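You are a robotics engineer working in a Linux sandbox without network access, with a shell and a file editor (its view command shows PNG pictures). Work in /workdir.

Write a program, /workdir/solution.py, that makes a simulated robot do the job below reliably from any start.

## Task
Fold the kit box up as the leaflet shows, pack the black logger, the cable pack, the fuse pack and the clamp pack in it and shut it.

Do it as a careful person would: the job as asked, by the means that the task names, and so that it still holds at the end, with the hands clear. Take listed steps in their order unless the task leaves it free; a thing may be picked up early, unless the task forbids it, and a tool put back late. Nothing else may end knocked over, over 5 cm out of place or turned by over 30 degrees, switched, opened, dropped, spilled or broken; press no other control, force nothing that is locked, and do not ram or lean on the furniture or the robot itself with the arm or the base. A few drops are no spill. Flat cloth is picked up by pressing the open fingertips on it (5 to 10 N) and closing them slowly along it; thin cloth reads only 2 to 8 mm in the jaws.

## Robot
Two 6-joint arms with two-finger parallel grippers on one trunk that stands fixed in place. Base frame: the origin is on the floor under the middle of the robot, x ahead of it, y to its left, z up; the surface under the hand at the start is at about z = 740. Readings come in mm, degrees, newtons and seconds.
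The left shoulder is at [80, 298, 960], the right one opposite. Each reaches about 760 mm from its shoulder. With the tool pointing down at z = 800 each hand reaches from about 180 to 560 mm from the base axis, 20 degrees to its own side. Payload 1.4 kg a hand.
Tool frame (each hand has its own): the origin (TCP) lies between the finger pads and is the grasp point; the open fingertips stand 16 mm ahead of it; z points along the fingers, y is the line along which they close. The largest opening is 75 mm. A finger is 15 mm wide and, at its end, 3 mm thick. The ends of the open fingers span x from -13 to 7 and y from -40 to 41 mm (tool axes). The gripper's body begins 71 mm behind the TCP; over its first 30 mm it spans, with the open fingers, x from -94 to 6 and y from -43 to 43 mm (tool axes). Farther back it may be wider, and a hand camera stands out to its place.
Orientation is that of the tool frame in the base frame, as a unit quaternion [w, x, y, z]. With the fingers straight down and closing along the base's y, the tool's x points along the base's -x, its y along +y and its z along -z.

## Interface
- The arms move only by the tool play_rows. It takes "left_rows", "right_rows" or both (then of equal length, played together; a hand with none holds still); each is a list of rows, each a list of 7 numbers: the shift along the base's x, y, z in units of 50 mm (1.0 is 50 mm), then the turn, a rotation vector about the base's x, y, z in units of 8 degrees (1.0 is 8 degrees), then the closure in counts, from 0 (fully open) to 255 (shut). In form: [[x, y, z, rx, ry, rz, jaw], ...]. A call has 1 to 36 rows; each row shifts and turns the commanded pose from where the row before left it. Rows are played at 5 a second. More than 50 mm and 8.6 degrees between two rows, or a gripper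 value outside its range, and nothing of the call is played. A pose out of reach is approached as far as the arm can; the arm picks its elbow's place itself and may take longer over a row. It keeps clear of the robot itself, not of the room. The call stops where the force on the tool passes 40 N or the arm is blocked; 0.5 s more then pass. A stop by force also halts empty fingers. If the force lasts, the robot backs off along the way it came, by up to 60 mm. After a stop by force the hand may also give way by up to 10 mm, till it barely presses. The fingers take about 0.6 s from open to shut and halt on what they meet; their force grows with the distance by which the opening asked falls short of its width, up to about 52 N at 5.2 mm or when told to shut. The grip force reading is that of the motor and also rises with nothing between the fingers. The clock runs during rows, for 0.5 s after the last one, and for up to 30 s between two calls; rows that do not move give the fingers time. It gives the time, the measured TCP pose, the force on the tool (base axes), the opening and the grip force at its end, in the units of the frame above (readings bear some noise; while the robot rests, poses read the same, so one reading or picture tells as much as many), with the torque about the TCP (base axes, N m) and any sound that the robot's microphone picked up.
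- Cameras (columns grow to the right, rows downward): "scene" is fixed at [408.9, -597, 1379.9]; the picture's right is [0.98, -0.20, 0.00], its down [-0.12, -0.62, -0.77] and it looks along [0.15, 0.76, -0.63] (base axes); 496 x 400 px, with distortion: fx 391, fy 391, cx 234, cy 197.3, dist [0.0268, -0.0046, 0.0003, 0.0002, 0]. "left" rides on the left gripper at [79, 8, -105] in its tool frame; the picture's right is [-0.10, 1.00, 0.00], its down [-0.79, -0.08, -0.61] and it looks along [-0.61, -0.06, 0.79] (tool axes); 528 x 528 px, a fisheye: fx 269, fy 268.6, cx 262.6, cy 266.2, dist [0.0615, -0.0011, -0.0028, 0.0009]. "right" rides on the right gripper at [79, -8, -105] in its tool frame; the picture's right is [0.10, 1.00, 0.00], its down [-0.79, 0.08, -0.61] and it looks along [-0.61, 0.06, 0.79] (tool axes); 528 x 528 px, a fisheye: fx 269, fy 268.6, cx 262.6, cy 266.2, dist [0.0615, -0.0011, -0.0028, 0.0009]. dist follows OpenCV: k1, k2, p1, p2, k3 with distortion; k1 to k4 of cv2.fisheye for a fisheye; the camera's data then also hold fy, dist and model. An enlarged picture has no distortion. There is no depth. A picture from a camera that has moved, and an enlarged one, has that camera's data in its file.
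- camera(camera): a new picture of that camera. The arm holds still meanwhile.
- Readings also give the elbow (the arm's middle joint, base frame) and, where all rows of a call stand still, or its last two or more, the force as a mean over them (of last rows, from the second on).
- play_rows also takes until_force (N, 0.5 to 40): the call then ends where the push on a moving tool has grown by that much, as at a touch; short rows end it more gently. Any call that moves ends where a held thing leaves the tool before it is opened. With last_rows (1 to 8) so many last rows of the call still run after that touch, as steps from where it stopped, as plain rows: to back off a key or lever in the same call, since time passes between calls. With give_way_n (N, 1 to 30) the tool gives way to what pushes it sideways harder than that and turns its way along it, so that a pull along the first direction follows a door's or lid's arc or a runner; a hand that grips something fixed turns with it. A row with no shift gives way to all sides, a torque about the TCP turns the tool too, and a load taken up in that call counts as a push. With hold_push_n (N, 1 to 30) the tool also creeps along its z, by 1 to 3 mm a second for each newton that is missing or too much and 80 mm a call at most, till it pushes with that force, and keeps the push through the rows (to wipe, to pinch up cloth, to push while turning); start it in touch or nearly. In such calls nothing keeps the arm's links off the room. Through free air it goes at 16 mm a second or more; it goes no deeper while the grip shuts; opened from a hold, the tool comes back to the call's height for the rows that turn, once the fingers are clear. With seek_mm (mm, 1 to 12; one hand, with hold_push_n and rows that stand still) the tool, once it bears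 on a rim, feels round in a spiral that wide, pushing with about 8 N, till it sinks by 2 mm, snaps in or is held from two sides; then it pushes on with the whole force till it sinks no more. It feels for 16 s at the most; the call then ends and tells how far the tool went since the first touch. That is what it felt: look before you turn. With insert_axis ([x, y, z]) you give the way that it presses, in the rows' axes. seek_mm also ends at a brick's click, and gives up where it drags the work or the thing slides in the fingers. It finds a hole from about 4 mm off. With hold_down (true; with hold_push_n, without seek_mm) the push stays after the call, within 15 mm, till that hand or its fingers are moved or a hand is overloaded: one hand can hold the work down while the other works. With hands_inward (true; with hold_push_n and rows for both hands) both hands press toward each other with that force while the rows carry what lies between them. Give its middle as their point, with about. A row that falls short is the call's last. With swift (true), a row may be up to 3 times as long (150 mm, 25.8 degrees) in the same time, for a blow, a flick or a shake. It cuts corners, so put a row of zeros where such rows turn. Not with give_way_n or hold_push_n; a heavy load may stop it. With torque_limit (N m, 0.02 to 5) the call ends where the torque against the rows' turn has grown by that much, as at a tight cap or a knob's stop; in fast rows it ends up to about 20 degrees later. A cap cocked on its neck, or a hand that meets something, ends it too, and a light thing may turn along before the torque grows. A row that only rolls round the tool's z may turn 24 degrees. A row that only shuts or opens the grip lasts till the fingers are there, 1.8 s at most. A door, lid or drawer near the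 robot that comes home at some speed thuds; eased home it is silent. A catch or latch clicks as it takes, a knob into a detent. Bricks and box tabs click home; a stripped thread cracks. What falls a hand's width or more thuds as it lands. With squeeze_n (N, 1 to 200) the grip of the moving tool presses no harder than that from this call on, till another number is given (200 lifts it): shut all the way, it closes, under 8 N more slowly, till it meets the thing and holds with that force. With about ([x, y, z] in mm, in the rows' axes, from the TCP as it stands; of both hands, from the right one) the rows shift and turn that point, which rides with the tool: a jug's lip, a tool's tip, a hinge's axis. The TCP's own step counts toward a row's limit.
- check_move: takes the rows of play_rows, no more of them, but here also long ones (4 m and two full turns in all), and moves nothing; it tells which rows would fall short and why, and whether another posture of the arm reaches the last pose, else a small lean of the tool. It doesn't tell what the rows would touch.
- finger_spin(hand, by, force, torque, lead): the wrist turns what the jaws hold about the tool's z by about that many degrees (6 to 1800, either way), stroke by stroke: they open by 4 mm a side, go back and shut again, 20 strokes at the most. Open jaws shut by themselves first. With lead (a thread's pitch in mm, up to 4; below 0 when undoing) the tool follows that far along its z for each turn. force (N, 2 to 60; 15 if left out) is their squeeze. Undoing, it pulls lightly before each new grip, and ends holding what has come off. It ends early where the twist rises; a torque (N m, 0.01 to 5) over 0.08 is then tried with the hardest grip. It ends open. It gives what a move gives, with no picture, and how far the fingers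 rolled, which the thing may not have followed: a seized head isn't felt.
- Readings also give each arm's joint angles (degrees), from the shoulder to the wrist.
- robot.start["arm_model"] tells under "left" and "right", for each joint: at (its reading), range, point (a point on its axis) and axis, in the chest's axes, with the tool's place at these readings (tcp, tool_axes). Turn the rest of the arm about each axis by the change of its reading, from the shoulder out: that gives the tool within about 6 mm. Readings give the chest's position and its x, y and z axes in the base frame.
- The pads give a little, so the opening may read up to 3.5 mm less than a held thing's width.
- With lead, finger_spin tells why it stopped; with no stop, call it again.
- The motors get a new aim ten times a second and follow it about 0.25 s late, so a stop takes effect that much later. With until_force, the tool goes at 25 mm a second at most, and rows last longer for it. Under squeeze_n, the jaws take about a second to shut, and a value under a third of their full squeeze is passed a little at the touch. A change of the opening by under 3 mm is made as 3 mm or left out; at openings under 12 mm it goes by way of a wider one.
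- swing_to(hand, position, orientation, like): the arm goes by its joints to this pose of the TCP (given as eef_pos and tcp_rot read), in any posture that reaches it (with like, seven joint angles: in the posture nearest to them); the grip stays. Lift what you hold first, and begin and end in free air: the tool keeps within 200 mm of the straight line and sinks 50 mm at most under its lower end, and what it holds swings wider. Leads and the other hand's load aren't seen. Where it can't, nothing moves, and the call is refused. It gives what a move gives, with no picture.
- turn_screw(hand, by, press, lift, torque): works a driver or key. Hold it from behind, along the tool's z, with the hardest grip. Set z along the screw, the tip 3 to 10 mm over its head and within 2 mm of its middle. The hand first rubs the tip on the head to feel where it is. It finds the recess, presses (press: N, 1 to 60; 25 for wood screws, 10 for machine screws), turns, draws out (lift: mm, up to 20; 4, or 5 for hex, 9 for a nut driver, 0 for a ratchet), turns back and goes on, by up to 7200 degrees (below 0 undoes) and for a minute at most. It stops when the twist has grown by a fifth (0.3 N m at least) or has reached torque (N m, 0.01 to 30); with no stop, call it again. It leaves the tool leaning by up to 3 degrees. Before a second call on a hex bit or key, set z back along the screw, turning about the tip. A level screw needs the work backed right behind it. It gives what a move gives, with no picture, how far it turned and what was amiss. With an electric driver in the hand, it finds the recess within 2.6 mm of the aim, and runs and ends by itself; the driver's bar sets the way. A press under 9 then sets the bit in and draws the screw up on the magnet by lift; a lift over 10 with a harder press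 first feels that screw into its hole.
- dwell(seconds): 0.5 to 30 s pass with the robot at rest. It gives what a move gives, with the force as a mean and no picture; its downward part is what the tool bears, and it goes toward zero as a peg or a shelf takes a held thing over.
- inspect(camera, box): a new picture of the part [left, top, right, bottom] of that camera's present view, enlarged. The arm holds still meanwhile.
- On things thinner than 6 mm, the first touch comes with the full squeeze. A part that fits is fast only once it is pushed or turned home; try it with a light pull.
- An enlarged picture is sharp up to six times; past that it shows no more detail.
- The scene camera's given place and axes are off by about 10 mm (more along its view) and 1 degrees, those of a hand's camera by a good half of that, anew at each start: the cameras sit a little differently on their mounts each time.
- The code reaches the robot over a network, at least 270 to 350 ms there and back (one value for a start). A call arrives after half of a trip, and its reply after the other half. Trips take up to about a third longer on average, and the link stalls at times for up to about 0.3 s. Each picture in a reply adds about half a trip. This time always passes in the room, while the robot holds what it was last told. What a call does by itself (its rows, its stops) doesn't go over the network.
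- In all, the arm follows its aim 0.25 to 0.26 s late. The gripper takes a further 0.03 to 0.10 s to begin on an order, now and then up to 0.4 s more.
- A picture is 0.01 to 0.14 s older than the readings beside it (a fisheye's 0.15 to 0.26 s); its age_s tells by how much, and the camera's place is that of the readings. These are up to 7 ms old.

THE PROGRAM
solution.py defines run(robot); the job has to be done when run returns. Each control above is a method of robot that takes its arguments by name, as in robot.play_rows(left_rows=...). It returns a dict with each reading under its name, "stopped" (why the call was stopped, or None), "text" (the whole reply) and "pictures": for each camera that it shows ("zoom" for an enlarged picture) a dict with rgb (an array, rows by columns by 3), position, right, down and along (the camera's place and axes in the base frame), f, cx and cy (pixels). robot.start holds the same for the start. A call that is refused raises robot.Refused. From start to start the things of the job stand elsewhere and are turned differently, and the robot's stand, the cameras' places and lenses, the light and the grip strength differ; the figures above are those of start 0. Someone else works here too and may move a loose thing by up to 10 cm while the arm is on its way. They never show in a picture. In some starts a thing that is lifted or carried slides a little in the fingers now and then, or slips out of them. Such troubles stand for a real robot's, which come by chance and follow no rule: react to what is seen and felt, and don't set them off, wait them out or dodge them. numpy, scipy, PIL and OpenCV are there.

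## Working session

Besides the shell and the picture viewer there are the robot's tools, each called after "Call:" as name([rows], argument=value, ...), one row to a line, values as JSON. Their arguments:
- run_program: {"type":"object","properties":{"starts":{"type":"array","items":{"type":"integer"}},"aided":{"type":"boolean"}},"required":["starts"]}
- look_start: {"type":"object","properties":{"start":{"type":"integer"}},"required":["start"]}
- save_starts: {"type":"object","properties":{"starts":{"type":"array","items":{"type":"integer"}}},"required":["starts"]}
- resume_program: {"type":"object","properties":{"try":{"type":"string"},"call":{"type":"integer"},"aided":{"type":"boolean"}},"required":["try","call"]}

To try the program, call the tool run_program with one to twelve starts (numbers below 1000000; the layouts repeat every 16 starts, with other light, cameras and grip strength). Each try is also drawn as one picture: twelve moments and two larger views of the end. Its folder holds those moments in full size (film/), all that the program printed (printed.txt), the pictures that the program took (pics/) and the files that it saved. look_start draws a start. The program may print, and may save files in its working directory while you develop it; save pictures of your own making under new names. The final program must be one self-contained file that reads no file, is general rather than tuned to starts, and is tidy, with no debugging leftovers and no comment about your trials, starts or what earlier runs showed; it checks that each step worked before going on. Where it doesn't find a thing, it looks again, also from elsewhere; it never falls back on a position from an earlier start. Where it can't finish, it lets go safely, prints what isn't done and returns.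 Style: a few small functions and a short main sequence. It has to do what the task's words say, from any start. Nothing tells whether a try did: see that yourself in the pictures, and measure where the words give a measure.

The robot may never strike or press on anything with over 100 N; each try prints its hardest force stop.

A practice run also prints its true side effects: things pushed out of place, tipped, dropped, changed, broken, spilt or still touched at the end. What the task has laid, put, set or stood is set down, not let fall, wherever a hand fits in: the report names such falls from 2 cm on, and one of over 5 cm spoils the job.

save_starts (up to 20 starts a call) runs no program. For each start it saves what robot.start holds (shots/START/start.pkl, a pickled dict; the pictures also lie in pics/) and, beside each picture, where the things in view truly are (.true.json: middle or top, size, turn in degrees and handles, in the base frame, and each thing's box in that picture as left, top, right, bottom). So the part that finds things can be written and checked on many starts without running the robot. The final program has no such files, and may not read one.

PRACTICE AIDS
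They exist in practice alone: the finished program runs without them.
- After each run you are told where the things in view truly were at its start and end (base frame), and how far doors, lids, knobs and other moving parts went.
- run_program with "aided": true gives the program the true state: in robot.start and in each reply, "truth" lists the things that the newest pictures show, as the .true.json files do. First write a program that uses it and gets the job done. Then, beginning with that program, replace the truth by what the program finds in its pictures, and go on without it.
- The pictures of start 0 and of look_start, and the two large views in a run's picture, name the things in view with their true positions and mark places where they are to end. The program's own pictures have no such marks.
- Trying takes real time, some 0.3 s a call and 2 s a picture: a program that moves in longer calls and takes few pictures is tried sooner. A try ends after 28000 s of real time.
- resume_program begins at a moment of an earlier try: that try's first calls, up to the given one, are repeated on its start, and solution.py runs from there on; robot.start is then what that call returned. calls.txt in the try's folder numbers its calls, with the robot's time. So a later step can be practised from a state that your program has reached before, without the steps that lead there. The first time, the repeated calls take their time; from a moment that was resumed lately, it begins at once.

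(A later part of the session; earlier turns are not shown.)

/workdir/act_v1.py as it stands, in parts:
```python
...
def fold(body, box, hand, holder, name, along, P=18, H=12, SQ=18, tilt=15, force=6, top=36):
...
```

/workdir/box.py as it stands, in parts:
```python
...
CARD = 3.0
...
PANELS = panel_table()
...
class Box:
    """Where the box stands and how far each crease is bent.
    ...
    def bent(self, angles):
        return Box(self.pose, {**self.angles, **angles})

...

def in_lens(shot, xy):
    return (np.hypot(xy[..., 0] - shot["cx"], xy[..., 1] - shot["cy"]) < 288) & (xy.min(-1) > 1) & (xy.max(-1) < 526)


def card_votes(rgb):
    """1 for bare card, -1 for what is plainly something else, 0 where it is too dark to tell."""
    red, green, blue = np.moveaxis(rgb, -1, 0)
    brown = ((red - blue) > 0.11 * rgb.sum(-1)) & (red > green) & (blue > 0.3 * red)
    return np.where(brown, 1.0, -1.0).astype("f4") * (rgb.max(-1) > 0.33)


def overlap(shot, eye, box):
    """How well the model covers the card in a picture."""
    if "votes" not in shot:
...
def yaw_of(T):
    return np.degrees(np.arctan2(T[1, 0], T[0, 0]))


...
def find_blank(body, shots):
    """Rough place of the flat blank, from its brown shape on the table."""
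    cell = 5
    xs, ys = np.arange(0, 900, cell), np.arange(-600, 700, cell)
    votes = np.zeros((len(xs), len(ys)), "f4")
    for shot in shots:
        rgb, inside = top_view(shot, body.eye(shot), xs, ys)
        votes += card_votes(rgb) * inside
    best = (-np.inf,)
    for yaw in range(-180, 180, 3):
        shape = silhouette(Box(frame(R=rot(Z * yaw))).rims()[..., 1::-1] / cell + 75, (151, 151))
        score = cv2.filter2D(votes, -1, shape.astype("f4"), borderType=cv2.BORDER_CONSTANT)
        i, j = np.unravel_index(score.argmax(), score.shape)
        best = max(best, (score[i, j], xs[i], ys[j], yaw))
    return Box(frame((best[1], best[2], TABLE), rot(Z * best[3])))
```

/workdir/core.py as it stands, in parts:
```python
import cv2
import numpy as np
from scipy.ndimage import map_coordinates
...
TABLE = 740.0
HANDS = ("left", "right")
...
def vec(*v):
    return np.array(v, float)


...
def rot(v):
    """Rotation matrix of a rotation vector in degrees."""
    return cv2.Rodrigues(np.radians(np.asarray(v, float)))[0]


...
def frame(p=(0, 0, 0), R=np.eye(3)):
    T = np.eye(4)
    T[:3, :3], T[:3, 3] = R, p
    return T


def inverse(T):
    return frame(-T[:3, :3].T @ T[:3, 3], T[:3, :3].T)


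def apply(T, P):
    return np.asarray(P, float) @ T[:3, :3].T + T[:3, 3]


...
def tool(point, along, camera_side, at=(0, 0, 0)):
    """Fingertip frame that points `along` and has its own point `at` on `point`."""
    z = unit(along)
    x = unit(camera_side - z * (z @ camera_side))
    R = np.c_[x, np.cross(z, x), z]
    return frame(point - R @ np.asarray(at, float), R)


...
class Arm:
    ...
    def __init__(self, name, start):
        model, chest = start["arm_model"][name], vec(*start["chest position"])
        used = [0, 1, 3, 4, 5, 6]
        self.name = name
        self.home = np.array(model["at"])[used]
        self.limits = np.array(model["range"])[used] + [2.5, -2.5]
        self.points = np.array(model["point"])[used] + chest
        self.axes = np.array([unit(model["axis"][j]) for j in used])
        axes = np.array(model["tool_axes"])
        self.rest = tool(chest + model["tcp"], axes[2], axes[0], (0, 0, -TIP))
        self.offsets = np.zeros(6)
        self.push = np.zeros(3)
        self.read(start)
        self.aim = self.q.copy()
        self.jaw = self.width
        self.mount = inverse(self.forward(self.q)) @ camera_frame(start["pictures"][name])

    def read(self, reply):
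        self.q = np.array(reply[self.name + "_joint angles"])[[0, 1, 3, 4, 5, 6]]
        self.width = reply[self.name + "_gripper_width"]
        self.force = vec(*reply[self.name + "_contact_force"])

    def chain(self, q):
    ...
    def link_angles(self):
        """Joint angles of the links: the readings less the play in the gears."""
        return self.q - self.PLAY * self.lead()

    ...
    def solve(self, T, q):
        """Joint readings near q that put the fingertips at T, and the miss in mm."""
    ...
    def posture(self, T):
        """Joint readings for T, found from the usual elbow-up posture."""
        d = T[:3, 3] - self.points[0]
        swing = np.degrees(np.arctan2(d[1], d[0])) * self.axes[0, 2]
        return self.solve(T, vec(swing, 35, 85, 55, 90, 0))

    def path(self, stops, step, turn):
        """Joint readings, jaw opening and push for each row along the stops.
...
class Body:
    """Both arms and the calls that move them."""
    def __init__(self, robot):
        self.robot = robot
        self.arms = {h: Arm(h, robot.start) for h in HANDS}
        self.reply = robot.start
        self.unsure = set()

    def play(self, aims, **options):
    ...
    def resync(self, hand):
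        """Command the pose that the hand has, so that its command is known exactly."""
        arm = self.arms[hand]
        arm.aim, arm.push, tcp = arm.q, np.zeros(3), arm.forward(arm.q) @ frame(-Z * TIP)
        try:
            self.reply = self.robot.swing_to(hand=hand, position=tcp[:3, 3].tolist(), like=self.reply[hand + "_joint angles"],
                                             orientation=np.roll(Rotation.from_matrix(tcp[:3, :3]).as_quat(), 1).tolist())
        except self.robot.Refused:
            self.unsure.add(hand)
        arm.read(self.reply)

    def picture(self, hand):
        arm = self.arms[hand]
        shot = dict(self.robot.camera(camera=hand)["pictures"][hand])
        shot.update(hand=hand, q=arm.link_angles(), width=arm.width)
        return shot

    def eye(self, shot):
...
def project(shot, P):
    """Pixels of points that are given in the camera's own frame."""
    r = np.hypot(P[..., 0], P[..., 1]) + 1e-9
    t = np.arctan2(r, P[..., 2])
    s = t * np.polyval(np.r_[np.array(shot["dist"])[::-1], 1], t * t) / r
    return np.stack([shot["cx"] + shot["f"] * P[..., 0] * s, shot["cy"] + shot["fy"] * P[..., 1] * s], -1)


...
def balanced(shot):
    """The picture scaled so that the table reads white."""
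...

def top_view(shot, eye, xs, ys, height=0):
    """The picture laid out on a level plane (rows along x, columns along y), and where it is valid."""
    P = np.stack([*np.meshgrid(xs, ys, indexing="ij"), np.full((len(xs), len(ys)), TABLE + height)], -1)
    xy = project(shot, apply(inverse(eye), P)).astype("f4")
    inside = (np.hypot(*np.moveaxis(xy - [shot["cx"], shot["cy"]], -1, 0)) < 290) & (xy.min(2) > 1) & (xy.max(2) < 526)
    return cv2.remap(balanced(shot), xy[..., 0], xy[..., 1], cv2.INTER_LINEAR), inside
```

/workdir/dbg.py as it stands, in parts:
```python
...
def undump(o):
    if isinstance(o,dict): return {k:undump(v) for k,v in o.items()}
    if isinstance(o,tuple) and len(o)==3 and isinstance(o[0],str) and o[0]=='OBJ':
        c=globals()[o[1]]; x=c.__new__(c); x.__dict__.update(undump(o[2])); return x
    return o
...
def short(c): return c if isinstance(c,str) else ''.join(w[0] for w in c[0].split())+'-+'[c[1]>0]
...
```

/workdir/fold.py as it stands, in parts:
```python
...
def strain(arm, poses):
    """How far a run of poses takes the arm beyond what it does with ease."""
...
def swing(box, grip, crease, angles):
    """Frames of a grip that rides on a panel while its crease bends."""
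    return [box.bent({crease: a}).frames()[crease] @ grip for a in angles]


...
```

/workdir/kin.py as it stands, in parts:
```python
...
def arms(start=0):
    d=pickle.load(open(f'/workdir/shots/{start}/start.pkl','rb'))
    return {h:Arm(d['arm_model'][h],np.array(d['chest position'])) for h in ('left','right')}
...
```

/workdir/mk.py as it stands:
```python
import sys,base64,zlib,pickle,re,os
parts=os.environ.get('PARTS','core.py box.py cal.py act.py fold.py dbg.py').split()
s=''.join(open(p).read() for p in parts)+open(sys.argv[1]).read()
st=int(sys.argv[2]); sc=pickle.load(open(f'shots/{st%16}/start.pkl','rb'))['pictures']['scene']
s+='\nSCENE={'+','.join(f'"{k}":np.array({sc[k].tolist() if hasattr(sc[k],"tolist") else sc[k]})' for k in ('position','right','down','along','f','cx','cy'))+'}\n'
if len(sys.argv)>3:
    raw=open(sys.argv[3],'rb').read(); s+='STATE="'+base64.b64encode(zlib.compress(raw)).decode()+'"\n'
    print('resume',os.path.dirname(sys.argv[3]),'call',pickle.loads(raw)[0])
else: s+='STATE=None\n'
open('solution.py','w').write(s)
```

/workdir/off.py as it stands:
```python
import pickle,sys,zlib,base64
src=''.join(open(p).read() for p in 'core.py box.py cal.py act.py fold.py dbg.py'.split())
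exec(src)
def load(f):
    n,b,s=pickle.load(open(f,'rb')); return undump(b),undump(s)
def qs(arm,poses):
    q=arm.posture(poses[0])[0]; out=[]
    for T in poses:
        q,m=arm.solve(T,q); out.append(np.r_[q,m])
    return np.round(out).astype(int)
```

View /workdir/v/a.png

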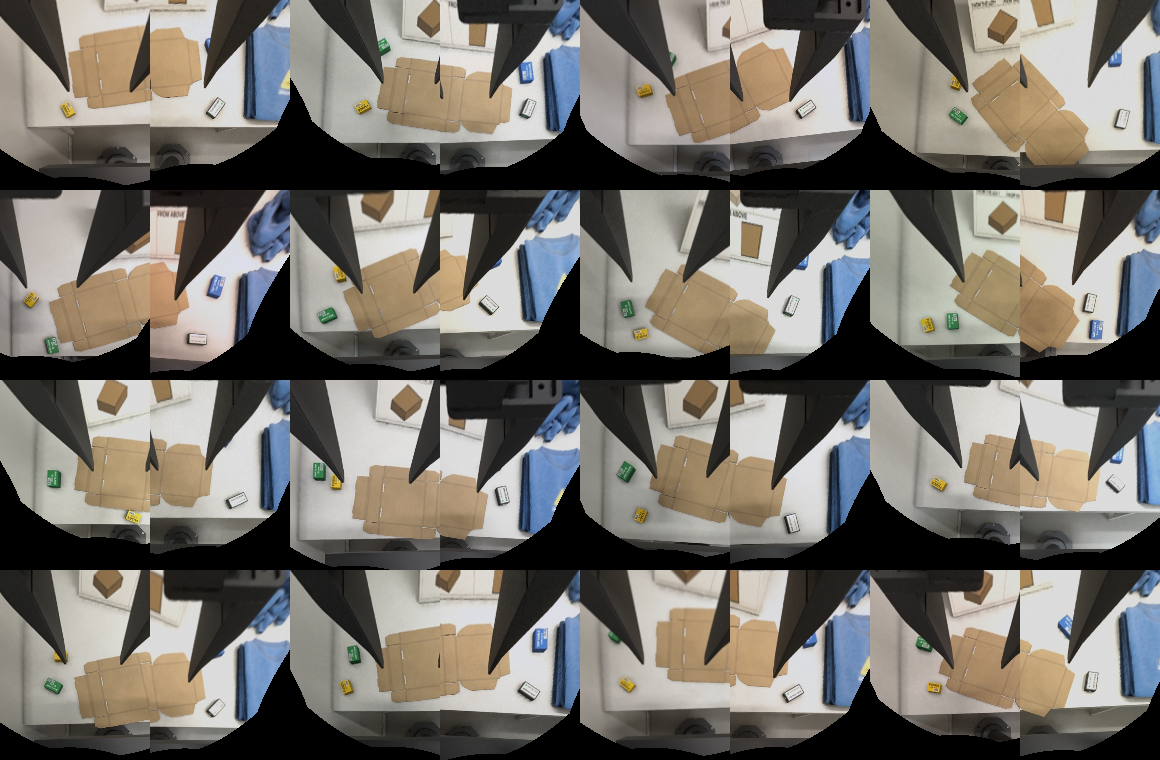

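```bash
cd /workdir && cat > a31.py <<'E'
from off import *
ims=[]
for st in (0,3,4,13):
    body,box=load(f'runs/022_start{st}/ck_cal.pkl'); shots=pickle.load(open(f'runs/022_start{st}/shots.pkl','rb'))
    xs,ys=np.arange(800,80,-2.),np.arange(640,-520,-2.)
    stack=[]
    for shot in shots:
        mine=[s for s in shots if s['hand']==shot['hand']]
        own=(np.max([balanced(s).mean(2) for s in mine],0)<0.42).astype('u1')
        own=cv2.dilate(own,np.ones((9,9),'u1'))
        rgb=balanced(shot); rgb[own>0]=np.nan
        eye=body.eye(shot)
        P = np.stack([*np.meshgrid(xs, ys, indexing="ij"), np.full((len(xs), len(ys)), TABLE + 8)], -1)
        xy = project(shot, apply(inverse(eye), P)).astype("f4")
        v=cv2.remap(rgb,xy[...,0],xy[...,1],cv2.INTER_LINEAR); v[~in_lens(shot,xy)]=np.nan
        stack.append(v)
    m=np.nan_to_num(np.nanmedian(stack,0))
    ims.append(np.clip(m*220,0,255).astype('u1'))
im=np.vstack([np.hstack(ims[i:i+2]) for i in (0,2)])
cv2.imwrite('v/a.png',im[...,::-1]); print(im.shape)
cv2.imwrite('v/b.png',np.hstack([shots[2]['rgb'],own[...,None].repeat(3,2)*255])[...,::-1])
E
python3 a31.py 2>&1 | tail -1
```

```text
(720, 1160, 3)
```

View /workdir/v/a.png

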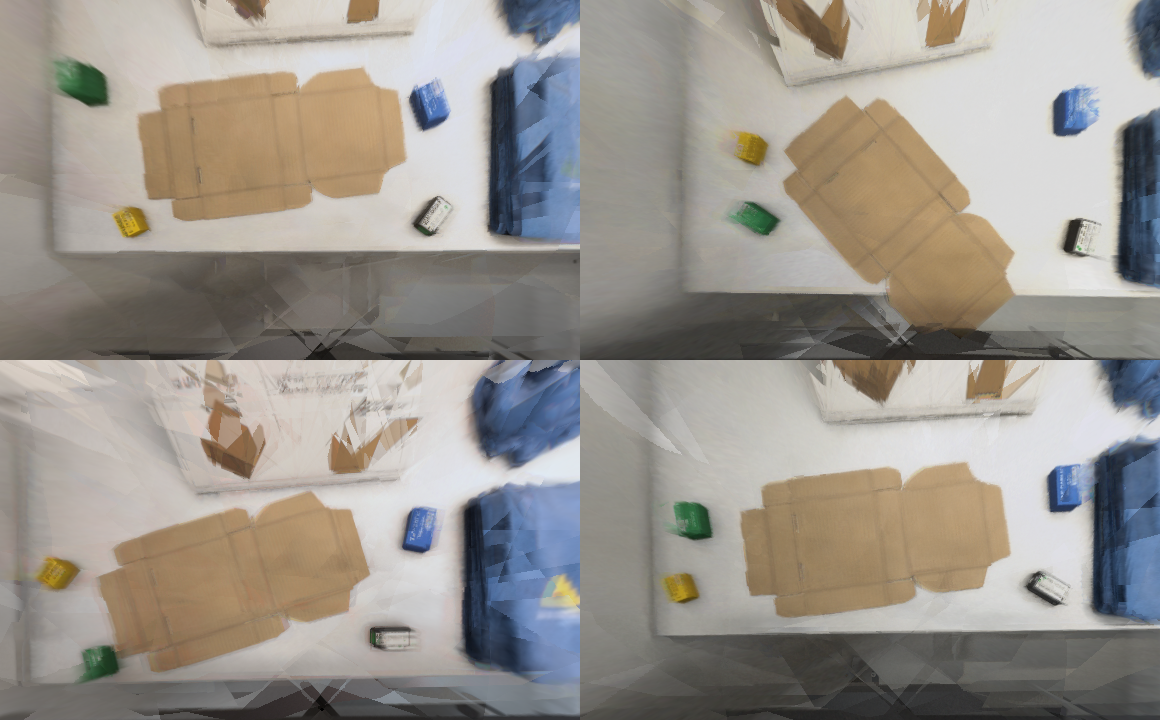

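View /workdir/v/b.png

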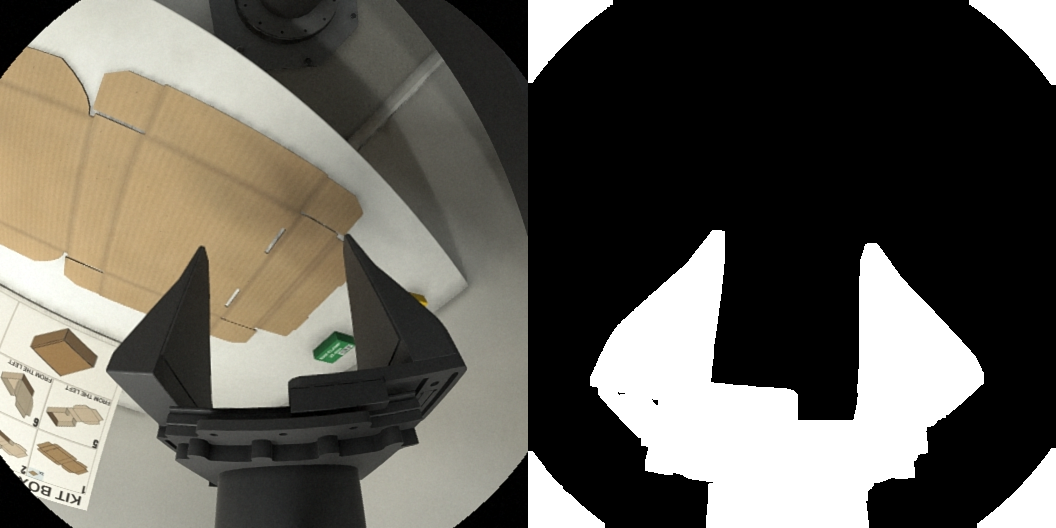

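```bash
cd /workdir && cat > a32.py <<'E'
from off import *
import json,glob
ims=[]
for st in (0,1,3,4,7,8,13,15):
    s=pickle.load(open(f'shots/{st}/start.pkl','rb'))
    class R: start=s
    body=Body(R)
    tr={}
    for f in glob.glob(f'shots/{st}/**/*.true.json',recursive=True):
        d=json.load(open(f)); d=d if isinstance(d,list) else d.get('things',d)
        for t in d: tr[t['name']]=t
    if st==0: print(tr['black logger'],tr['kit box inside'])
    col=[]
    for n,h in (('black logger','right'),('cable pack','right'),('fuse pack','left'),('clamp pack','left')):
        c=tr[n]['centre']; shot=dict(s['pictures'][h],hand=h,q=body.arms[h].q)
        rgb,_=top_view(shot,body.eye(shot),c[0]+np.arange(70,-70,-1.),c[1]+np.arange(70,-70,-1.),18)
        col.append(np.clip(rgb*220,0,255).astype('u1'))
    ims.append(np.vstack(col))
cv2.imwrite('v/a.png',np.hstack(ims)[...,::-1])
E
python3 a32.py
```

```text
{'name': 'black logger', 'centre': [376.0, -225.0, 749.0], 'size': [70.0, 40.0, 18.0], 'yaw': -36.0, 'tilt': 0, 'foot_top_z': [740.0, 758.0], 'box': [12, 231, 34, 268]} {'name': 'kit box inside', 'top': [524.0, 168.0, 743.0], 'size': [156.0, 136.0], 'yaw': -173.0}
```

View /workdir/v/a.png

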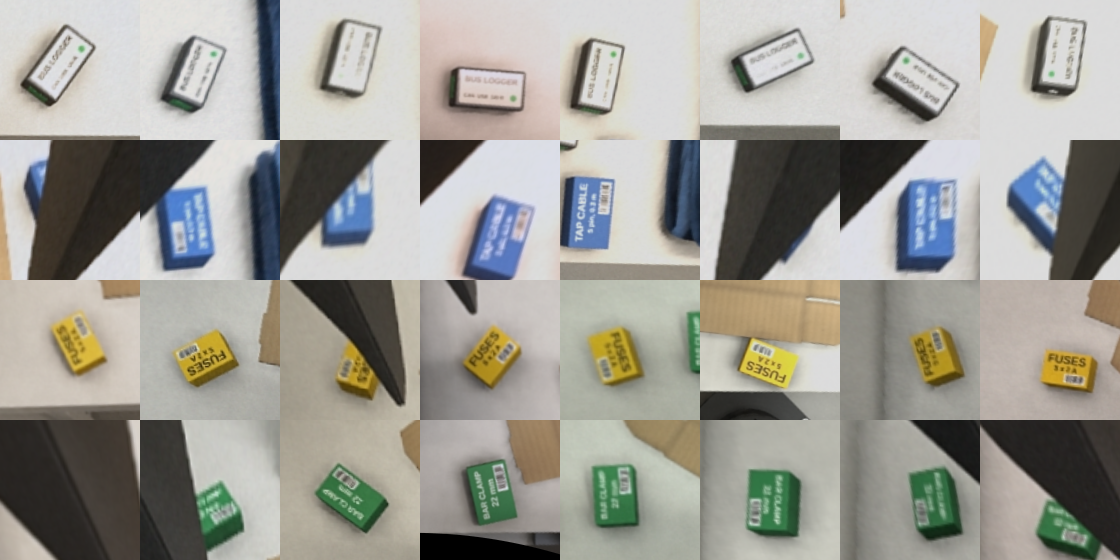

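```bash
cd /workdir && mkdir -p old && cp core.py box.py cal.py act.py fold.py dbg.py mk.py off.py old/ && python3 - <<'E'
s=open('core.py').read()
s=s.replace('''        self.push = np.zeros(3)
        self.read(start)
        self.aim = self.q.copy()
''','''        self.push, self.way = np.zeros(3), np.zeros(6)
        self.blind = np.zeros(start["pictures"][name]["rgb"].shape[:2], "u1")
        self.read(start)
        self.aim = self.plan = self.q
''')
s=s.replace('''        self.force = vec(*reply[self.name + "_contact_force"])
''','')
s=s.replace('''        self.unsure = set()
''','')
s=s.replace('''        try:
            self.reply = self.robot.swing_to(hand=hand, position=tcp[:3, 3].tolist(), like=self.reply[hand + "_joint angles"],
                                             orientation=np.roll(Rotation.from_matrix(tcp[:3, :3]).as_quat(), 1).tolist())
        except self.robot.Refused:
            self.unsure.add(hand)
''','''        quaternion = np.roll(Rotation.from_matrix(tcp[:3, :3]).as_quat(), 1)
        with suppress(self.robot.Refused):
            self.reply = self.robot.swing_to(hand=hand, position=tcp[:3, 3].tolist(), orientation=quaternion.tolist(),
                                             like=self.reply[hand + "_joint angles"])
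''')
s=s.replace('import cv2\n','from contextlib import contextmanager, suppress\n\nimport cv2\n',1)
s=s.replace('''        shot.update(hand=hand, q=arm.link_angles(), width=arm.width)
        return shot
''','''        return dict(shot, hand=hand, q=arm.link_angles())
''')
s=s.replace('''        arm = self.arms[hand]
        shot = dict(self.robot.camera(camera=hand)["pictures"][hand])
        return dict(shot, hand=hand, q=arm.link_angles())
''','''        return dict(self.robot.camera(camera=hand)["pictures"][hand], hand=hand, q=self.arms[hand].link_angles())
''')
i=s.index('def top_view')
s=s[:i]+'''def in_lens(shot, xy):
    return (np.hypot(xy[..., 0] - shot["cx"], xy[..., 1] - shot["cy"]) < 288) & (xy.min(-1) > 1) & (xy.max(-1) < 526)


def top_view(body, shot, xs, ys, height=0):
    """The picture laid out on a level plane (rows along x, columns along y), and where it shows that plane."""
    P = np.stack([*np.meshgrid(xs, ys, indexing="ij"), np.full((len(xs), len(ys)), TABLE + height)], -1)
    xy = project(shot, apply(inverse(body.eye(shot)), P)).astype("f4")
    hidden = cv2.remap(body.arms[shot["hand"]].blind, xy, None, cv2.INTER_NEAREST)
    return cv2.remap(balanced(shot), xy, None, cv2.INTER_LINEAR), in_lens(shot, xy) & (hidden == 0)


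'''
open('core.py','w').write(s)
s=open('box.py').read()
a=s.index('def in_lens'); b=s.index('def card_votes')
s=s[:a]+s[b:]
s=s.replace('top_view(shot, body.eye(shot), xs, ys)','top_view(body, shot, xs, ys)')
open('box.py','w').write(s)
E
cat > table.py <<'E'


# ---------------------------------------------------------------- the table and the packs

CELL = 3
XS, YS = np.arange(90, 760, CELL), np.arange(-520, 640, CELL)
SIZES = {"fuse pack": vec(50, 35, 17), "clamp pack": vec(60, 40, 18),
         "cable pack": vec(75, 45, 18), "black logger": vec(70, 40, 18)}
CORNERS = np.array([(x, y, z) for z in (0, 1) for x, y in ((-0.5, -0.5), (0.5, -0.5), (0.5, 0.5), (-0.5, 0.5))])


def block(length, width):
    return np.ones((int(length / CELL) | 1, int(width / CELL) | 1), "u1")


def cover(*shapes):
    """The cells of the table's map that lie under these sets of points."""
    mask = np.zeros((len(XS), len(YS)), "u1")
    for points in shapes:
        cells = (np.reshape(points, (-1, 3))[:, 1::-1] - [YS[0], XS[0]]) / CELL
        cv2.fillConvexPoly(mask, cv2.convexHull(np.round(cells).astype("i4")), 1)
    return mask


def tint(name, rgb):
    """How surely each pixel has this pack's colour, from 0 to 1."""
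    red, green, blue = np.moveaxis(rgb / (rgb.sum(-1, keepdims=True) + 0.1), -1, 0)
    margin = {"fuse pack": np.minimum(green - blue - 0.2, red - green + 0.05),
              "clamp pack": np.minimum(green - red - 0.08, green - blue - 0.02),
              "cable pack": np.minimum(blue - red - 0.14, blue - green - 0.04),
              "black logger": np.minimum(0.12 - rgb.max(-1) / 4, 0.13 - abs(red - blue))}[name]
    return np.clip(0.5 + margin / 0.08, 0, 1)


class Table:
    """A map of the table: its near edge, what else lies on it, and where the packs were last seen."""

    def __init__(self, body, shots):
        views = [top_view(body, shot, XS, YS) for shot in shots]
        stack = np.ma.array([rgb for rgb, _ in views], mask=[np.dstack([~seen] * 3) for _, seen in views])
        rgb = np.ma.median(stack, 0).filled(0).astype("f4")
        light = np.ma.array(rgb.mean(2), mask=(card_votes(rgb) > 0) | (abs(YS - 60) > 350))
        profile = np.ma.median(light, 1).filled(1)
        self.edge = XS[3 + np.argmax((profile[6:] - profile[:-6]) * (XS[3:-3] < 420))]
        coloured = (rgb[..., 2] > 1.25 * rgb[..., 0]) | (rgb.max(2) < 0.3)
        large = cv2.morphologyEx(cv2.dilate(coloured.astype("u1"), block(9, 9)), cv2.MORPH_OPEN, block(105, 105))
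        self.free = (cv2.dilate(large, block(15, 15)) == 0) & (XS > self.edge + 3)[:, None]
        self.packs = {name: self.spot(body, name, shots) for name in SIZES}

    def spot(self, body, name, shots):
        """Rough place of a pack: the likeliest patch of its colour and size, or None."""
        views = [top_view(body, shot, XS, YS, 9) for shot in shots]
        colour = sum(tint(name, rgb) * seen for rgb, seen in views) / (sum(seen for _, seen in views) + 0.01)
        colour = (colour * self.free).astype("f4")
        score = cv2.GaussianBlur(colour, (0, 0), 18 / CELL) - 1.5 * cv2.GaussianBlur(colour, (0, 0), 50 / CELL)
        i, j = np.unravel_index(score.argmax(), score.shape)
        return frame((XS[i], YS[j], TABLE)) if score[i, j] > 0.05 else None


def corners(name, pose):
    return apply(pose, CORNERS * SIZES[name])


def fit_pack(body, name, shot, near, reach=45):
    """Frame of the pack that lies near this one, and how well the picture bears it out (1 at best)."""
    span, top = np.arange(-reach - 60, reach + 61), near[2, 3] + SIZES[name][2]
    rgb, seen = top_view(body, shot, near[0, 3] + span, near[1, 3] + span, top - TABLE)
    votes, eye = ((2 * tint(name, rgb) - 1) * seen).astype("f4"), body.eye(shot)[:3, 3]

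    def template(pose):
        def drawn(points):
            points = eye + (points - eye) * (top - eye[2]) / (points[:, 2:] - eye[2]) - pose[:3, 3]
            outline = cv2.convexHull(np.round((points[:, 1::-1] + 60) * 8).astype("i4"))
            return cv2.fillConvexPoly(np.zeros((121, 121), "f4"), outline, 1, shift=3)

        label = apply(pose, CORNERS[4:] * (SIZES[name] - [7, 7, 0]))
        return drawn(corners(name, pose)) - drawn(label) * (name == "black logger")

    def match(pose):
        shape = template(pose)
        score = cv2.matchTemplate(votes, shape, cv2.TM_CCORR)
        i, j = np.unravel_index(score.argmax(), score.shape)
        return score[i, j], score[i, j] / shape.sum(), frame(near[:3, 3] + (i - reach, j - reach, 0), pose[:3, :3])

    pose = near
    for turns in (range(-90, 90, 6), range(-6, 7)):
        _, quality, pose = max((match(pose @ frame(R=rot(Z * a))) for a in turns), key=lambda m: m[0])
    return pose, quality
E
cat > off.py <<'E'
import pickle,sys,zlib,base64,os
src=''.join(open(p).read() for p in 'core.py box.py cal.py table.py act.py fold.py pack.py main.py dbg.py'.split() if os.path.exists(p))
exec(src)
def load(f):
    n,b,s=pickle.load(open(f,'rb')); return undump(b),undump(s)
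def qs(arm,poses):
    q=arm.posture(poses[0])[0]; out=[]
    for T in poses:
        q,m=arm.solve(T,q); out.append(np.r_[q,m])
    return np.round(out).astype(int)
def truth0(st):
    import json,glob
    tr={}
    for f in glob.glob(f'shots/{st}/**/*.true.json',recursive=True):
        d=json.load(open(f)); d=d if isinstance(d,list) else d.get('things',d)
        for t in d: tr[t['name']]=t
    return tr
E
cat > a33.py <<'E'
from off import *
import time
ims=[]
for st in (0,3,4,13):
    body,box=load(f'runs/022_start{st}/ck_cal.pkl'); shots=pickle.load(open(f'runs/022_start{st}/shots.pkl','rb')); tr=truth0(st)
    for h in HANDS:
        body.arms[h].blind=cv2.dilate((np.max([balanced(s).mean(2) for s in shots if s['hand']==h],0)<0.42).astype('u1'),np.ones((9,9),'u1'))
    t=time.time(); T=Table(body,shots); print(st,'edge',T.edge,'%.1fs'%(time.time()-t))
    for n,P in T.packs.items():
        c=tr[n]['centre']; out=[]
        for s in shots:
            if s['hand']!=('left' if c[1]>0 else 'right'): continue
            p,q=fit_pack(body,n,s,P)
            out.append('%.2f(%.0f %.0f %.0f)'%(q,*(p[:2,3]-c[:2]),(yaw_of(p)-tr[n]['yaw']+90)%180-90))
        print('  ',n[:5],P[:2,3]-c[:2],*out)
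    ims.append(T.free[::-1,::-1]*255)
cv2.imwrite('v/a.png',np.hstack(ims).astype('u1'))
E
python3 a33.py
```

```text
0 edge 297 1.9s
   fuse  [-14.   1.] 0.26(-14 4 4) 0.00(-16 -11 79) 0.00(27 -18 76) 0.00(-59 -44 58) 0.49(-12 5 -6) 0.00(3 16 -55) 0.00(-59 -44 58)
   clamp [-10.  10.] 0.00(23 6 -28) 0.00(27 40 -9) 0.00(-42 -9 -23) 0.00(-55 -35 79) 0.00(6 27 79) 0.00(-55 -35 79) 0.00(-55 -35 79)
   cable [-17.  -6.] 0.03(18 -14 -81) 0.23(-6 5 1) 0.31(-9 1 -8) 0.10(-7 -1 0) 0.33(-10 6 18) 0.00(19 -50 -80) 0.00(-62 9 -83)
   black [245. 677.] 0.28(257 685 45) 0.00(200 632 -60) 0.69(254 687 60) 0.65(250 670 -45) 0.00(200 632 -60) 0.00(200 632 -60) 0.69(246 680 -50)
3 edge 213 1.9s
   fuse  [ 8. -3.] 0.18(3 -17 4) 0.45(4 -4 -10) 0.33(14 6 -89) 0.00(53 42 -61) 0.54(6 1 -6) 0.00(-6 13 -80) 0.00(-37 -48 -81)
   clamp [ 1. -3.] 0.55(3 -2 -1) 0.02(4 2 5) 0.00(35 23 -43) 0.00(-22 2 35) 0.65(4 3 0) 0.51(1 1 0) 0.00(-44 -48 28)
   cable [-12.  -4.] 0.23(4 -3 0) 0.20(2 -5 -11) 0.37(-2 -8 1) 0.00(-57 -49 84) 0.14(-2 -10 2) 0.00(-53 2 7) 0.00(-57 -49 84)
   black [ 0. 16.] -0.13(-2 -3 -2) 0.21(0 -1 3) 0.00(8 61 87) 0.00(-45 -29 -81) 0.41(-2 -4 -2) 0.00(0 -1 10) 0.00(-45 -29 -81)
4 edge 159 1.9s
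   fuse  [-12.  12.] 0.36(-12 11 -5) 0.00(19 -33 5) 0.00(-57 -33 -57) 0.00(-57 -33 -57) 0.38(-9 8 -11) 0.00(-57 -33 -57) 0.00(-57 -33 -57)
   clamp [-12.   1.] 0.44(-9 7 1) 0.56(-6 2 -1) 0.00(-57 -44 72) 0.00(-57 -44 72) 0.00(-57 -44 72) 0.00(-7 15 -12) 0.00(-57 -44 72)
   cable [-5.  5.] 0.14(9 5 -6) 0.28(6 5 -3) 0.38(5 5 1) 0.06(-9 -8 -89) 0.36(4 1 -1) 0.42(3 3 -1) 0.01(8 5 -3)
   black [-47. 566.] 0.50(-50 583 -77) 0.00(-92 521 -6) 0.00(-92 521 -6) 0.52(-25 557 65) 0.00(-92 521 -6) 0.68(-53 565 -72) 0.54(-69 560 -42)
13 edge 258 1.5s
   fuse  [-10.   5.] 0.36(-7 6 10) 0.00(-15 -9 74) 0.00(-55 -40 64) 0.00(-55 -40 64) 0.49(-8 9 -6) 0.00(-41 -5 -57) 0.00(-55 -40 64)
   clamp [-2. 10.] 0.57(-6 7 5) 0.57(-9 7 -1) 0.00(42 1 -13) 0.00(-47 -35 75) 0.64(-6 12 2) 0.00(-45 55 -12) 0.00(-47 -35 75)
   cable [-3.  3.] 0.32(6 2 -5) 0.35(3 4 -2) 0.12(15 -9 88) 0.00(-48 -42 82) 0.45(5 -1 0) 0.00(-39 17 5) 0.00(-48 -42 82)
   black [128. 694.] 0.41(140 707 -47) 0.00(83 649 25) 0.67(138 715 -83) 0.58(141 701 -59) 0.00(83 649 25) 0.00(119 738 79) 0.33(131 702 44)
```

```bash
cd /workdir && python3 - <<'E'
s=open('table.py').read()
s=s.replace('''def tint(name, rgb):
    """How surely each pixel has this pack's colour, from 0 to 1."""
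''','''def closed(image, size):
    return cv2.morphologyEx(image, cv2.MORPH_CLOSE, np.ones((size | 1,) * 2, "u1"))


def tint(name, rgb, cell):
    """How surely each cell of a top view has this pack's colour, from 0 to 1."""
    shade = rgb.max(-1) / (closed(rgb.max(-1), 36 // cell) + 0.01)
''')
s=s.replace('np.minimum(0.12 - rgb.max(-1) / 4, 0.13 - abs(red - blue))','np.minimum(0.15 - shade / 4, 0.13 - abs(red - blue))')
s=s.replace('return np.clip(0.5 + margin / 0.08, 0, 1)','return closed(np.clip(0.5 + margin / 0.08, 0, 1), 8 // cell)')
s=s.replace('tint(name, rgb) * seen for','tint(name, rgb, CELL) * seen for').replace('2 * tint(name, rgb) - 1','2 * tint(name, rgb, 1) - 1')
s=s.replace('return frame((XS[i], YS[j], TABLE)) if','self.sc = np.sort(score[score == cv2.dilate(score, block(150,150))])[-2:]; print(np.round(self.sc*100),end=" ")\n        return frame((XS[i], YS[j], TABLE)) if')
open('table.py','w').write(s)
s=open('a33.py').read()
s=s.replace("out.append('%.2f(","if q>0.3: out.append('%.2f(")
s+='''
print('single start views')
for st in range(16):
    s=pickle.load(open(f'shots/{st}/start.pkl','rb')); tr=truth0(st)
    class R: start=s
    b=Body(R); sh=[dict(s['pictures'][h],hand=h,q=b.arms[h].q) for h in HANDS]
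    for h in HANDS: b.arms[h].blind=body.arms[h].blind
    T=Table(b,sh); print('|',st,'edge',T.edge,end=' ')
    for n,P in T.packs.items():
        c=tr[n]['centre']
        if P is None: print(n[:3],'None',end=' '); continue
        p,q=fit_pack(b,n,sh[int(c[1]<0)],P); print(n[:3],'%.2f(%.0f %.0f %.0f)'%(q,*(p[:2,3]-c[:2]),(yaw_of(p)-tr[n]['yaw']+90)%180-90),end=' ')
    print()
'''
open('a33.py','w').write(s)
E
python3 a33.py
```

```text
[ 0. 41.] [ 5. 45.] [26. 42.] [ 9. 25.] 0 edge 297 2.1s
   fuse  [-14.   1.] 0.30(-14 4 4) 0.51(-12 5 -6)
   clamp [-10.  10.]
   cable [-14.  -3.] 0.48(-9 1 -8) 0.43(-10 6 18)
   black [-22.  20.] 0.47(-8 0 -1) 0.46(-9 1 -2) 0.66(-8 1 0) 0.50(-9 -2 -2)
[ 0. 44.] [ 0. 44.] [19. 39.] [18. 26.] 3 edge 213 2.1s
   fuse  [ 8. -3.] 0.47(4 -4 -10) 0.33(14 6 -89) 0.58(6 1 -6)
   clamp [1. 0.] 0.75(3 -2 -1) 0.89(4 3 0) 0.89(1 1 0)
   cable [-9. -4.] 0.35(2 -5 -11) 0.43(-2 -8 1) 0.33(-2 -10 2)
   black [-6. 16.] 0.41(-1 -1 3) 0.65(-2 -3 -2)
[ 2. 35.] [ 8. 42.] [17. 44.] [12. 23.] 4 edge 159 2.1s
   fuse  [-12.  12.] 0.43(-12 11 -5) 0.41(-9 8 -11)
   clamp [-12.   1.] 0.65(-9 7 1) 0.63(-6 2 -1)
   cable [-2.  5.] 0.35(9 5 -6) 0.49(6 5 -3) 0.56(5 5 1) 0.60(4 1 -1) 0.61(3 3 -1)
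   black [10. 26.] 0.39(5 3 2) 0.57(4 0 2) 0.53(2 -1 3)
[ 0. 41.] [ 1. 44.] [15. 42.] [18. 26.] 13 edge 258 2.0s
   fuse  [-10.   5.] 0.38(-7 6 10) 0.51(-8 9 -6)
   clamp [-2. 10.] 0.63(-6 7 5) 0.60(-9 7 -1) 0.69(-6 12 2)
   cable [-3.  3.] 0.50(6 2 -5) 0.52(3 4 -2) 0.55(5 -1 0)
   black [ 2. 25.] 0.53(2 2 0) 0.35(2 3 2) 0.74(1 2 1) 0.49(0 -1 4)
single start views
[ 2. 17.] [ 3. 45.] [34. 35.] [16. 21.] | 0 edge 321 fus 0.33(9 -6 4) cla 0.00(3 37 -69) cab 0.00(61 -6 -65) bla 0.01(306 748 48) 
[ 0. 34.] [ 6. 38.] [20. 37.] [20. 23.] | 1 edge 252 fus 0.49(-6 8 -1) cla 0.37(-19 7 0) cab 0.42(-6 24 5) bla 0.15(229 589 54) 
[ 0. 25.] [ 0. 43.] [19. 46.] [26. 29.] | 2 edge 132 fus 0.35(-18 0 21) cla 0.03(-18 7 -5) cab 0.00(-67 50 30) bla 0.26(184 568 42) 
[ 0. 42.] [ 0. 42.] [ 9. 33.] [13. 18.] | 3 edge 204 fus 0.04(-7 -12 9) cla 0.75(-5 2 -5) cab 0.00(-2 19 -72) bla 0.07(31 633 79) 
[ 0. 24.] [ 1. 39.] [17. 42.] [19. 27.] | 4 edge 153 fus 0.39(-4 0 -5) cla 0.64(-2 -1 -1) cab 0.34(-22 -16 -10) bla -0.61(562 140 -89) 
[ 0. 30.] [ 1. 38.] [25. 42.] [21. 23.] | 5 edge 261 fus 0.07(8 -6 1) cla 0.65(-1 1 1) cab 0.01(-15 25 4) bla 0.34(-4 5 4) 
[ 0. 29.] [ 5. 29.] [19. 21.] [19. 20.] | 6 edge 165 fus 0.40(-1 -6 0) cla 0.63(0 -9 -1) cab 1.00(128 -176 89) bla 0.00(164 401 -77) 
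[ 0. 38.] [ 1. 23.] [18. 38.] [15. 15.] | 7 edge 204 fus 0.43(-4 19 12) cla 0.66(-4 18 0) cab 0.30(-5 38 1) bla 0.00(305 -82 -46) 
[ 0. 23.] [ 4. 24.] [ 8. 42.] [19. 30.] | 8 edge 165 fus 0.52(-13 1 1) cla 0.68(-9 3 -2) cab 0.00(-25 8 -83) bla 0.27(171 341 -25) 
[ 0. 35.] [ 1. 29.] [23. 37.] [21. 25.] | 9 edge 192 fus 0.40(-20 4 -2) cla 0.44(-15 7 1) cab 0.00(31 -7 -16) bla 0.30(-21 10 -4) 
[ 0. 30.] [ 0. 36.] [16. 38.] [25. 27.] | 10 edge 165 fus 0.43(23 3 -8) cla 0.73(31 -2 -1) cab 0.00(23 -35 -51) bla -0.20(480 22 -26) 
[ 0. 36.] [ 0. 40.] [17. 30.] [18. 27.] | 11 edge 294 fus 0.47(0 7 -5) cla 0.00(26 43 73) cab 0.00(-3 80 4) bla 0.16(230 667 -44) 
[ 0. 28.] [ 0. 21.] [18. 37.] [16. 16.] | 12 edge 201 fus 0.00(28 39 1) cla 0.68(-7 4 -1) cab 0.00(5 56 76) bla 0.12(-19 30 -6) 
[ 0. 27.] [ 0. 37.] [19. 27.] [18. 23.] | 13 edge 258 fus 0.28(-2 -20 10) cla 0.53(-5 -20 5) cab 0.56(-6 -23 -8) bla 0.36(172 693 -51) 
[ 0. 26.] [ 0. 40.] [20. 40.] [17. 30.] | 14 edge 261 fus 0.33(1 6 5) cla 0.10(10 13 8) cab 0.19(0 12 -4) bla 0.10(247 729 22) 
[ 0. 32.] [ 1. 39.] [28. 37.] [24. 28.] | 15 edge 252 fus 0.28(-18 -15 -3) cla 0.27(-30 -22 5) cab 0.27(13 -5 2) bla 0.30(176 649 78) 
```

```bash
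cd /workdir && cat > a34.py <<'E'
from off import *
for n in SIZES:
  for st in (0,1,4,7,9,13,15):
    s=pickle.load(open(f'shots/{st}/start.pkl','rb')); tr=truth0(st)
    class R: start=s
    b=Body(R); c=tr[n]['centre']; h='left' if c[1]>0 else 'right'
    rgb,_=top_view(b,dict(s['pictures'][h],hand=h,q=b.arms[h].q),c[0]+np.arange(-50,50),c[1]+np.arange(-50,50),18)
    ch=rgb/(rgb.sum(-1,keepdims=True)+0.1); r,g,bl=np.moveaxis(ch,-1,0)
    key={'f':g-bl,'cl':g-r,'ca':bl-r,'b':-rgb.max(-1)}[n[0] if n[0]!='c' else n[:2]]
    o=np.argsort(-key.ravel())[300:700]
    print(n[:4],st,np.round(rgb.reshape(-1,3)[o].mean(0)*100).astype(int),np.round(ch.reshape(-1,3)[o].mean(0)*100).astype(int),end=' | ')
  print()
for st in (0,1,4,7,9,13,15):
    s=pickle.load(open(f'shots/{st}/start.pkl','rb')); tr=truth0(st)
    class R: start=s
    b=Body(R); c=tr['kit box']['centre']
    for h in HANDS:
        rgb,_=top_view(b,dict(s['pictures'][h],hand=h,q=b.arms[h].q),c[0]+np.arange(-50,50),c[1]+np.arange(-50,50),18)
        m=np.median(rgb.reshape(-1,3),0); print(np.round(m/(m.sum()+.1)*100).astype(int),end='')
E
python3 a34.py
```

```text
fuse 0 [91 76 25] [45 38 12] | fuse 1 [79 66 17] [46 38 10] | fuse 4 [71 58 14] [47 37  9] | fuse 7 [73 62 15] [46 39  9] | fuse 9 [84 70 21] [45 38 11] | fuse 13 [68 56 13] [46 38  9] | fuse 15 [77 60 15] [47 37  9] | 
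clam 0 [22 21 19] [30 29 26] | clam 1 [21 43 27] [21 42 27] | clam 4 [27 51 33] [22 42 27] | clam 7 [24 52 31] [21 44 27] | clam 9 [24 51 32] [20 43 28] | clam 13 [19 43 25] [20 44 26] | clam 15 [28 50 32] [23 41 27] | 
cabl 0 [37 43 55] [25 29 38] | cabl 1 [30 48 77] [18 29 46] | cabl 4 [40 53 81] [22 29 44] | cabl 7 [42 57 83] [22 30 43] | cabl 9 [17 17 17] [27 27 28] | cabl 13 [31 48 76] [19 29 46] | cabl 15 [35 52 78] [20 30 44] | 
blac 0 [43 41 36] [33 31 28] | blac 1 [30 34 33] [28 32 31] | blac 4 [40 35 33] [34 30 28] | blac 7 [54 53 48] [33 32 29] | blac 9 [39 39 40] [30 30 31] | blac 13 [22 21 19] [31 29 26] | blac 15 [34 33 30] [32 31 28] | 
[40 32 24][40 32 23][38 33 25][38 32 25][39 32 24][41 31 22][38 33 24][40 32 23][38 32 25][38 32 25][38 33 24][33 29 26][39 32 24][39 33 23]
```

```bash
cd /workdir && cat > a35.py <<'E'
from off import *
body,_=load('runs/022_start0/ck_cal.pkl')
def ear_strain(hand,box,ear,top=166):
    s, out = ear[1], PANELS[ear][1]
    upright, spot = box.bent({("side", s): 88}), X * s * 128 + out * 121 + Z * CARD / 2
    options = [(tool(spot, -X * s, out * c), a, c) for a in (5, 20, 35) for c in (-1, 1)]
    r=[(round(strain(body.arms[hand],swing(upright, o[0], ear, (o[1], 90, 125, top - 4)))),o[1],o[2]) for o in options]
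    return min(r)
for x in (370,385,405):
  for y in (70,100,130,170):
    box=Box(frame((x,y,TABLE)))
    print(x,y,*[f"{h[0]} {short(e)} {ear_strain(h,box,e)}" for h,e in (('left',('back ear',1)),('left',('back ear',-1)),('right',('back ear',1)),('right',('back ear',-1)),('left',('front ear',1)),('left',('front ear',-1)))],sep=' | ')
E
python3 a35.py
```

```text
370 | 70 | l be+ (17, 20, 1) | l be- (5, 5, -1) | r be+ (2, 5, 1) | r be- (0, 20, -1) | l fe+ (0, 5, 1) | l fe- (0, 5, -1)
370 | 100 | l be+ (1, 20, 1) | l be- (0, 5, -1) | r be+ (18, 5, 1) | r be- (0, 20, -1) | l fe+ (0, 5, 1) | l fe- (0, 5, -1)
370 | 130 | l be+ (0, 20, 1) | l be- (0, 5, -1) | r be+ (40, 5, 1) | r be- (0, 35, -1) | l fe+ (0, 5, 1) | l fe- (0, 5, -1)
370 | 170 | l be+ (0, 5, 1) | l be- (0, 5, -1) | r be+ (48, 35, 1) | r be- (13, 20, -1) | l fe+ (0, 5, 1) | l fe- (0, 5, -1)
385 | 70 | l be+ (38, 20, 1) | l be- (2, 5, -1) | r be+ (12, 5, 1) | r be- (0, 20, -1) | l fe+ (0, 5, 1) | l fe- (0, 5, -1)
385 | 100 | l be+ (11, 20, 1) | l be- (0, 5, -1) | r be+ (39, 5, 1) | r be- (0, 20, -1) | l fe+ (0, 5, 1) | l fe- (0, 5, -1)
385 | 130 | l be+ (0, 20, 1) | l be- (0, 5, -1) | r be+ (51, 35, 1) | r be- (0, 35, -1) | l fe+ (0, 5, 1) | l fe- (0, 5, -1)
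385 | 170 | l be+ (0, 5, 1) | l be- (0, 5, -1) | r be+ (50, 35, 1) | r be- (23, 20, -1) | l fe+ (0, 5, 1) | l fe- (0, 5, -1)
405 | 70 | l be+ (55, 5, 1) | l be- (0, 5, -1) | r be+ (39, 5, 1) | r be- (0, 20, -1) | l fe+ (0, 5, 1) | l fe- (0, 5, -1)
405 | 100 | l be+ (38, 5, 1) | l be- (0, 5, -1) | r be+ (50, 5, 1) | r be- (0, 20, -1) | l fe+ (0, 5, 1) | l fe- (0, 5, -1)
405 | 130 | l be+ (12, 5, 1) | l be- (0, 5, -1) | r be+ (48, 35, 1) | r be- (0, 20, -1) | l fe+ (0, 5, 1) | l fe- (0, 5, -1)
405 | 170 | l be+ (0, 5, 1) | l be- (0, 5, -1) | r be+ (57, 20, 1) | r be- (39, 5, -1) | l fe+ (0, 5, 1) | l fe- (0, 5, -1)
```

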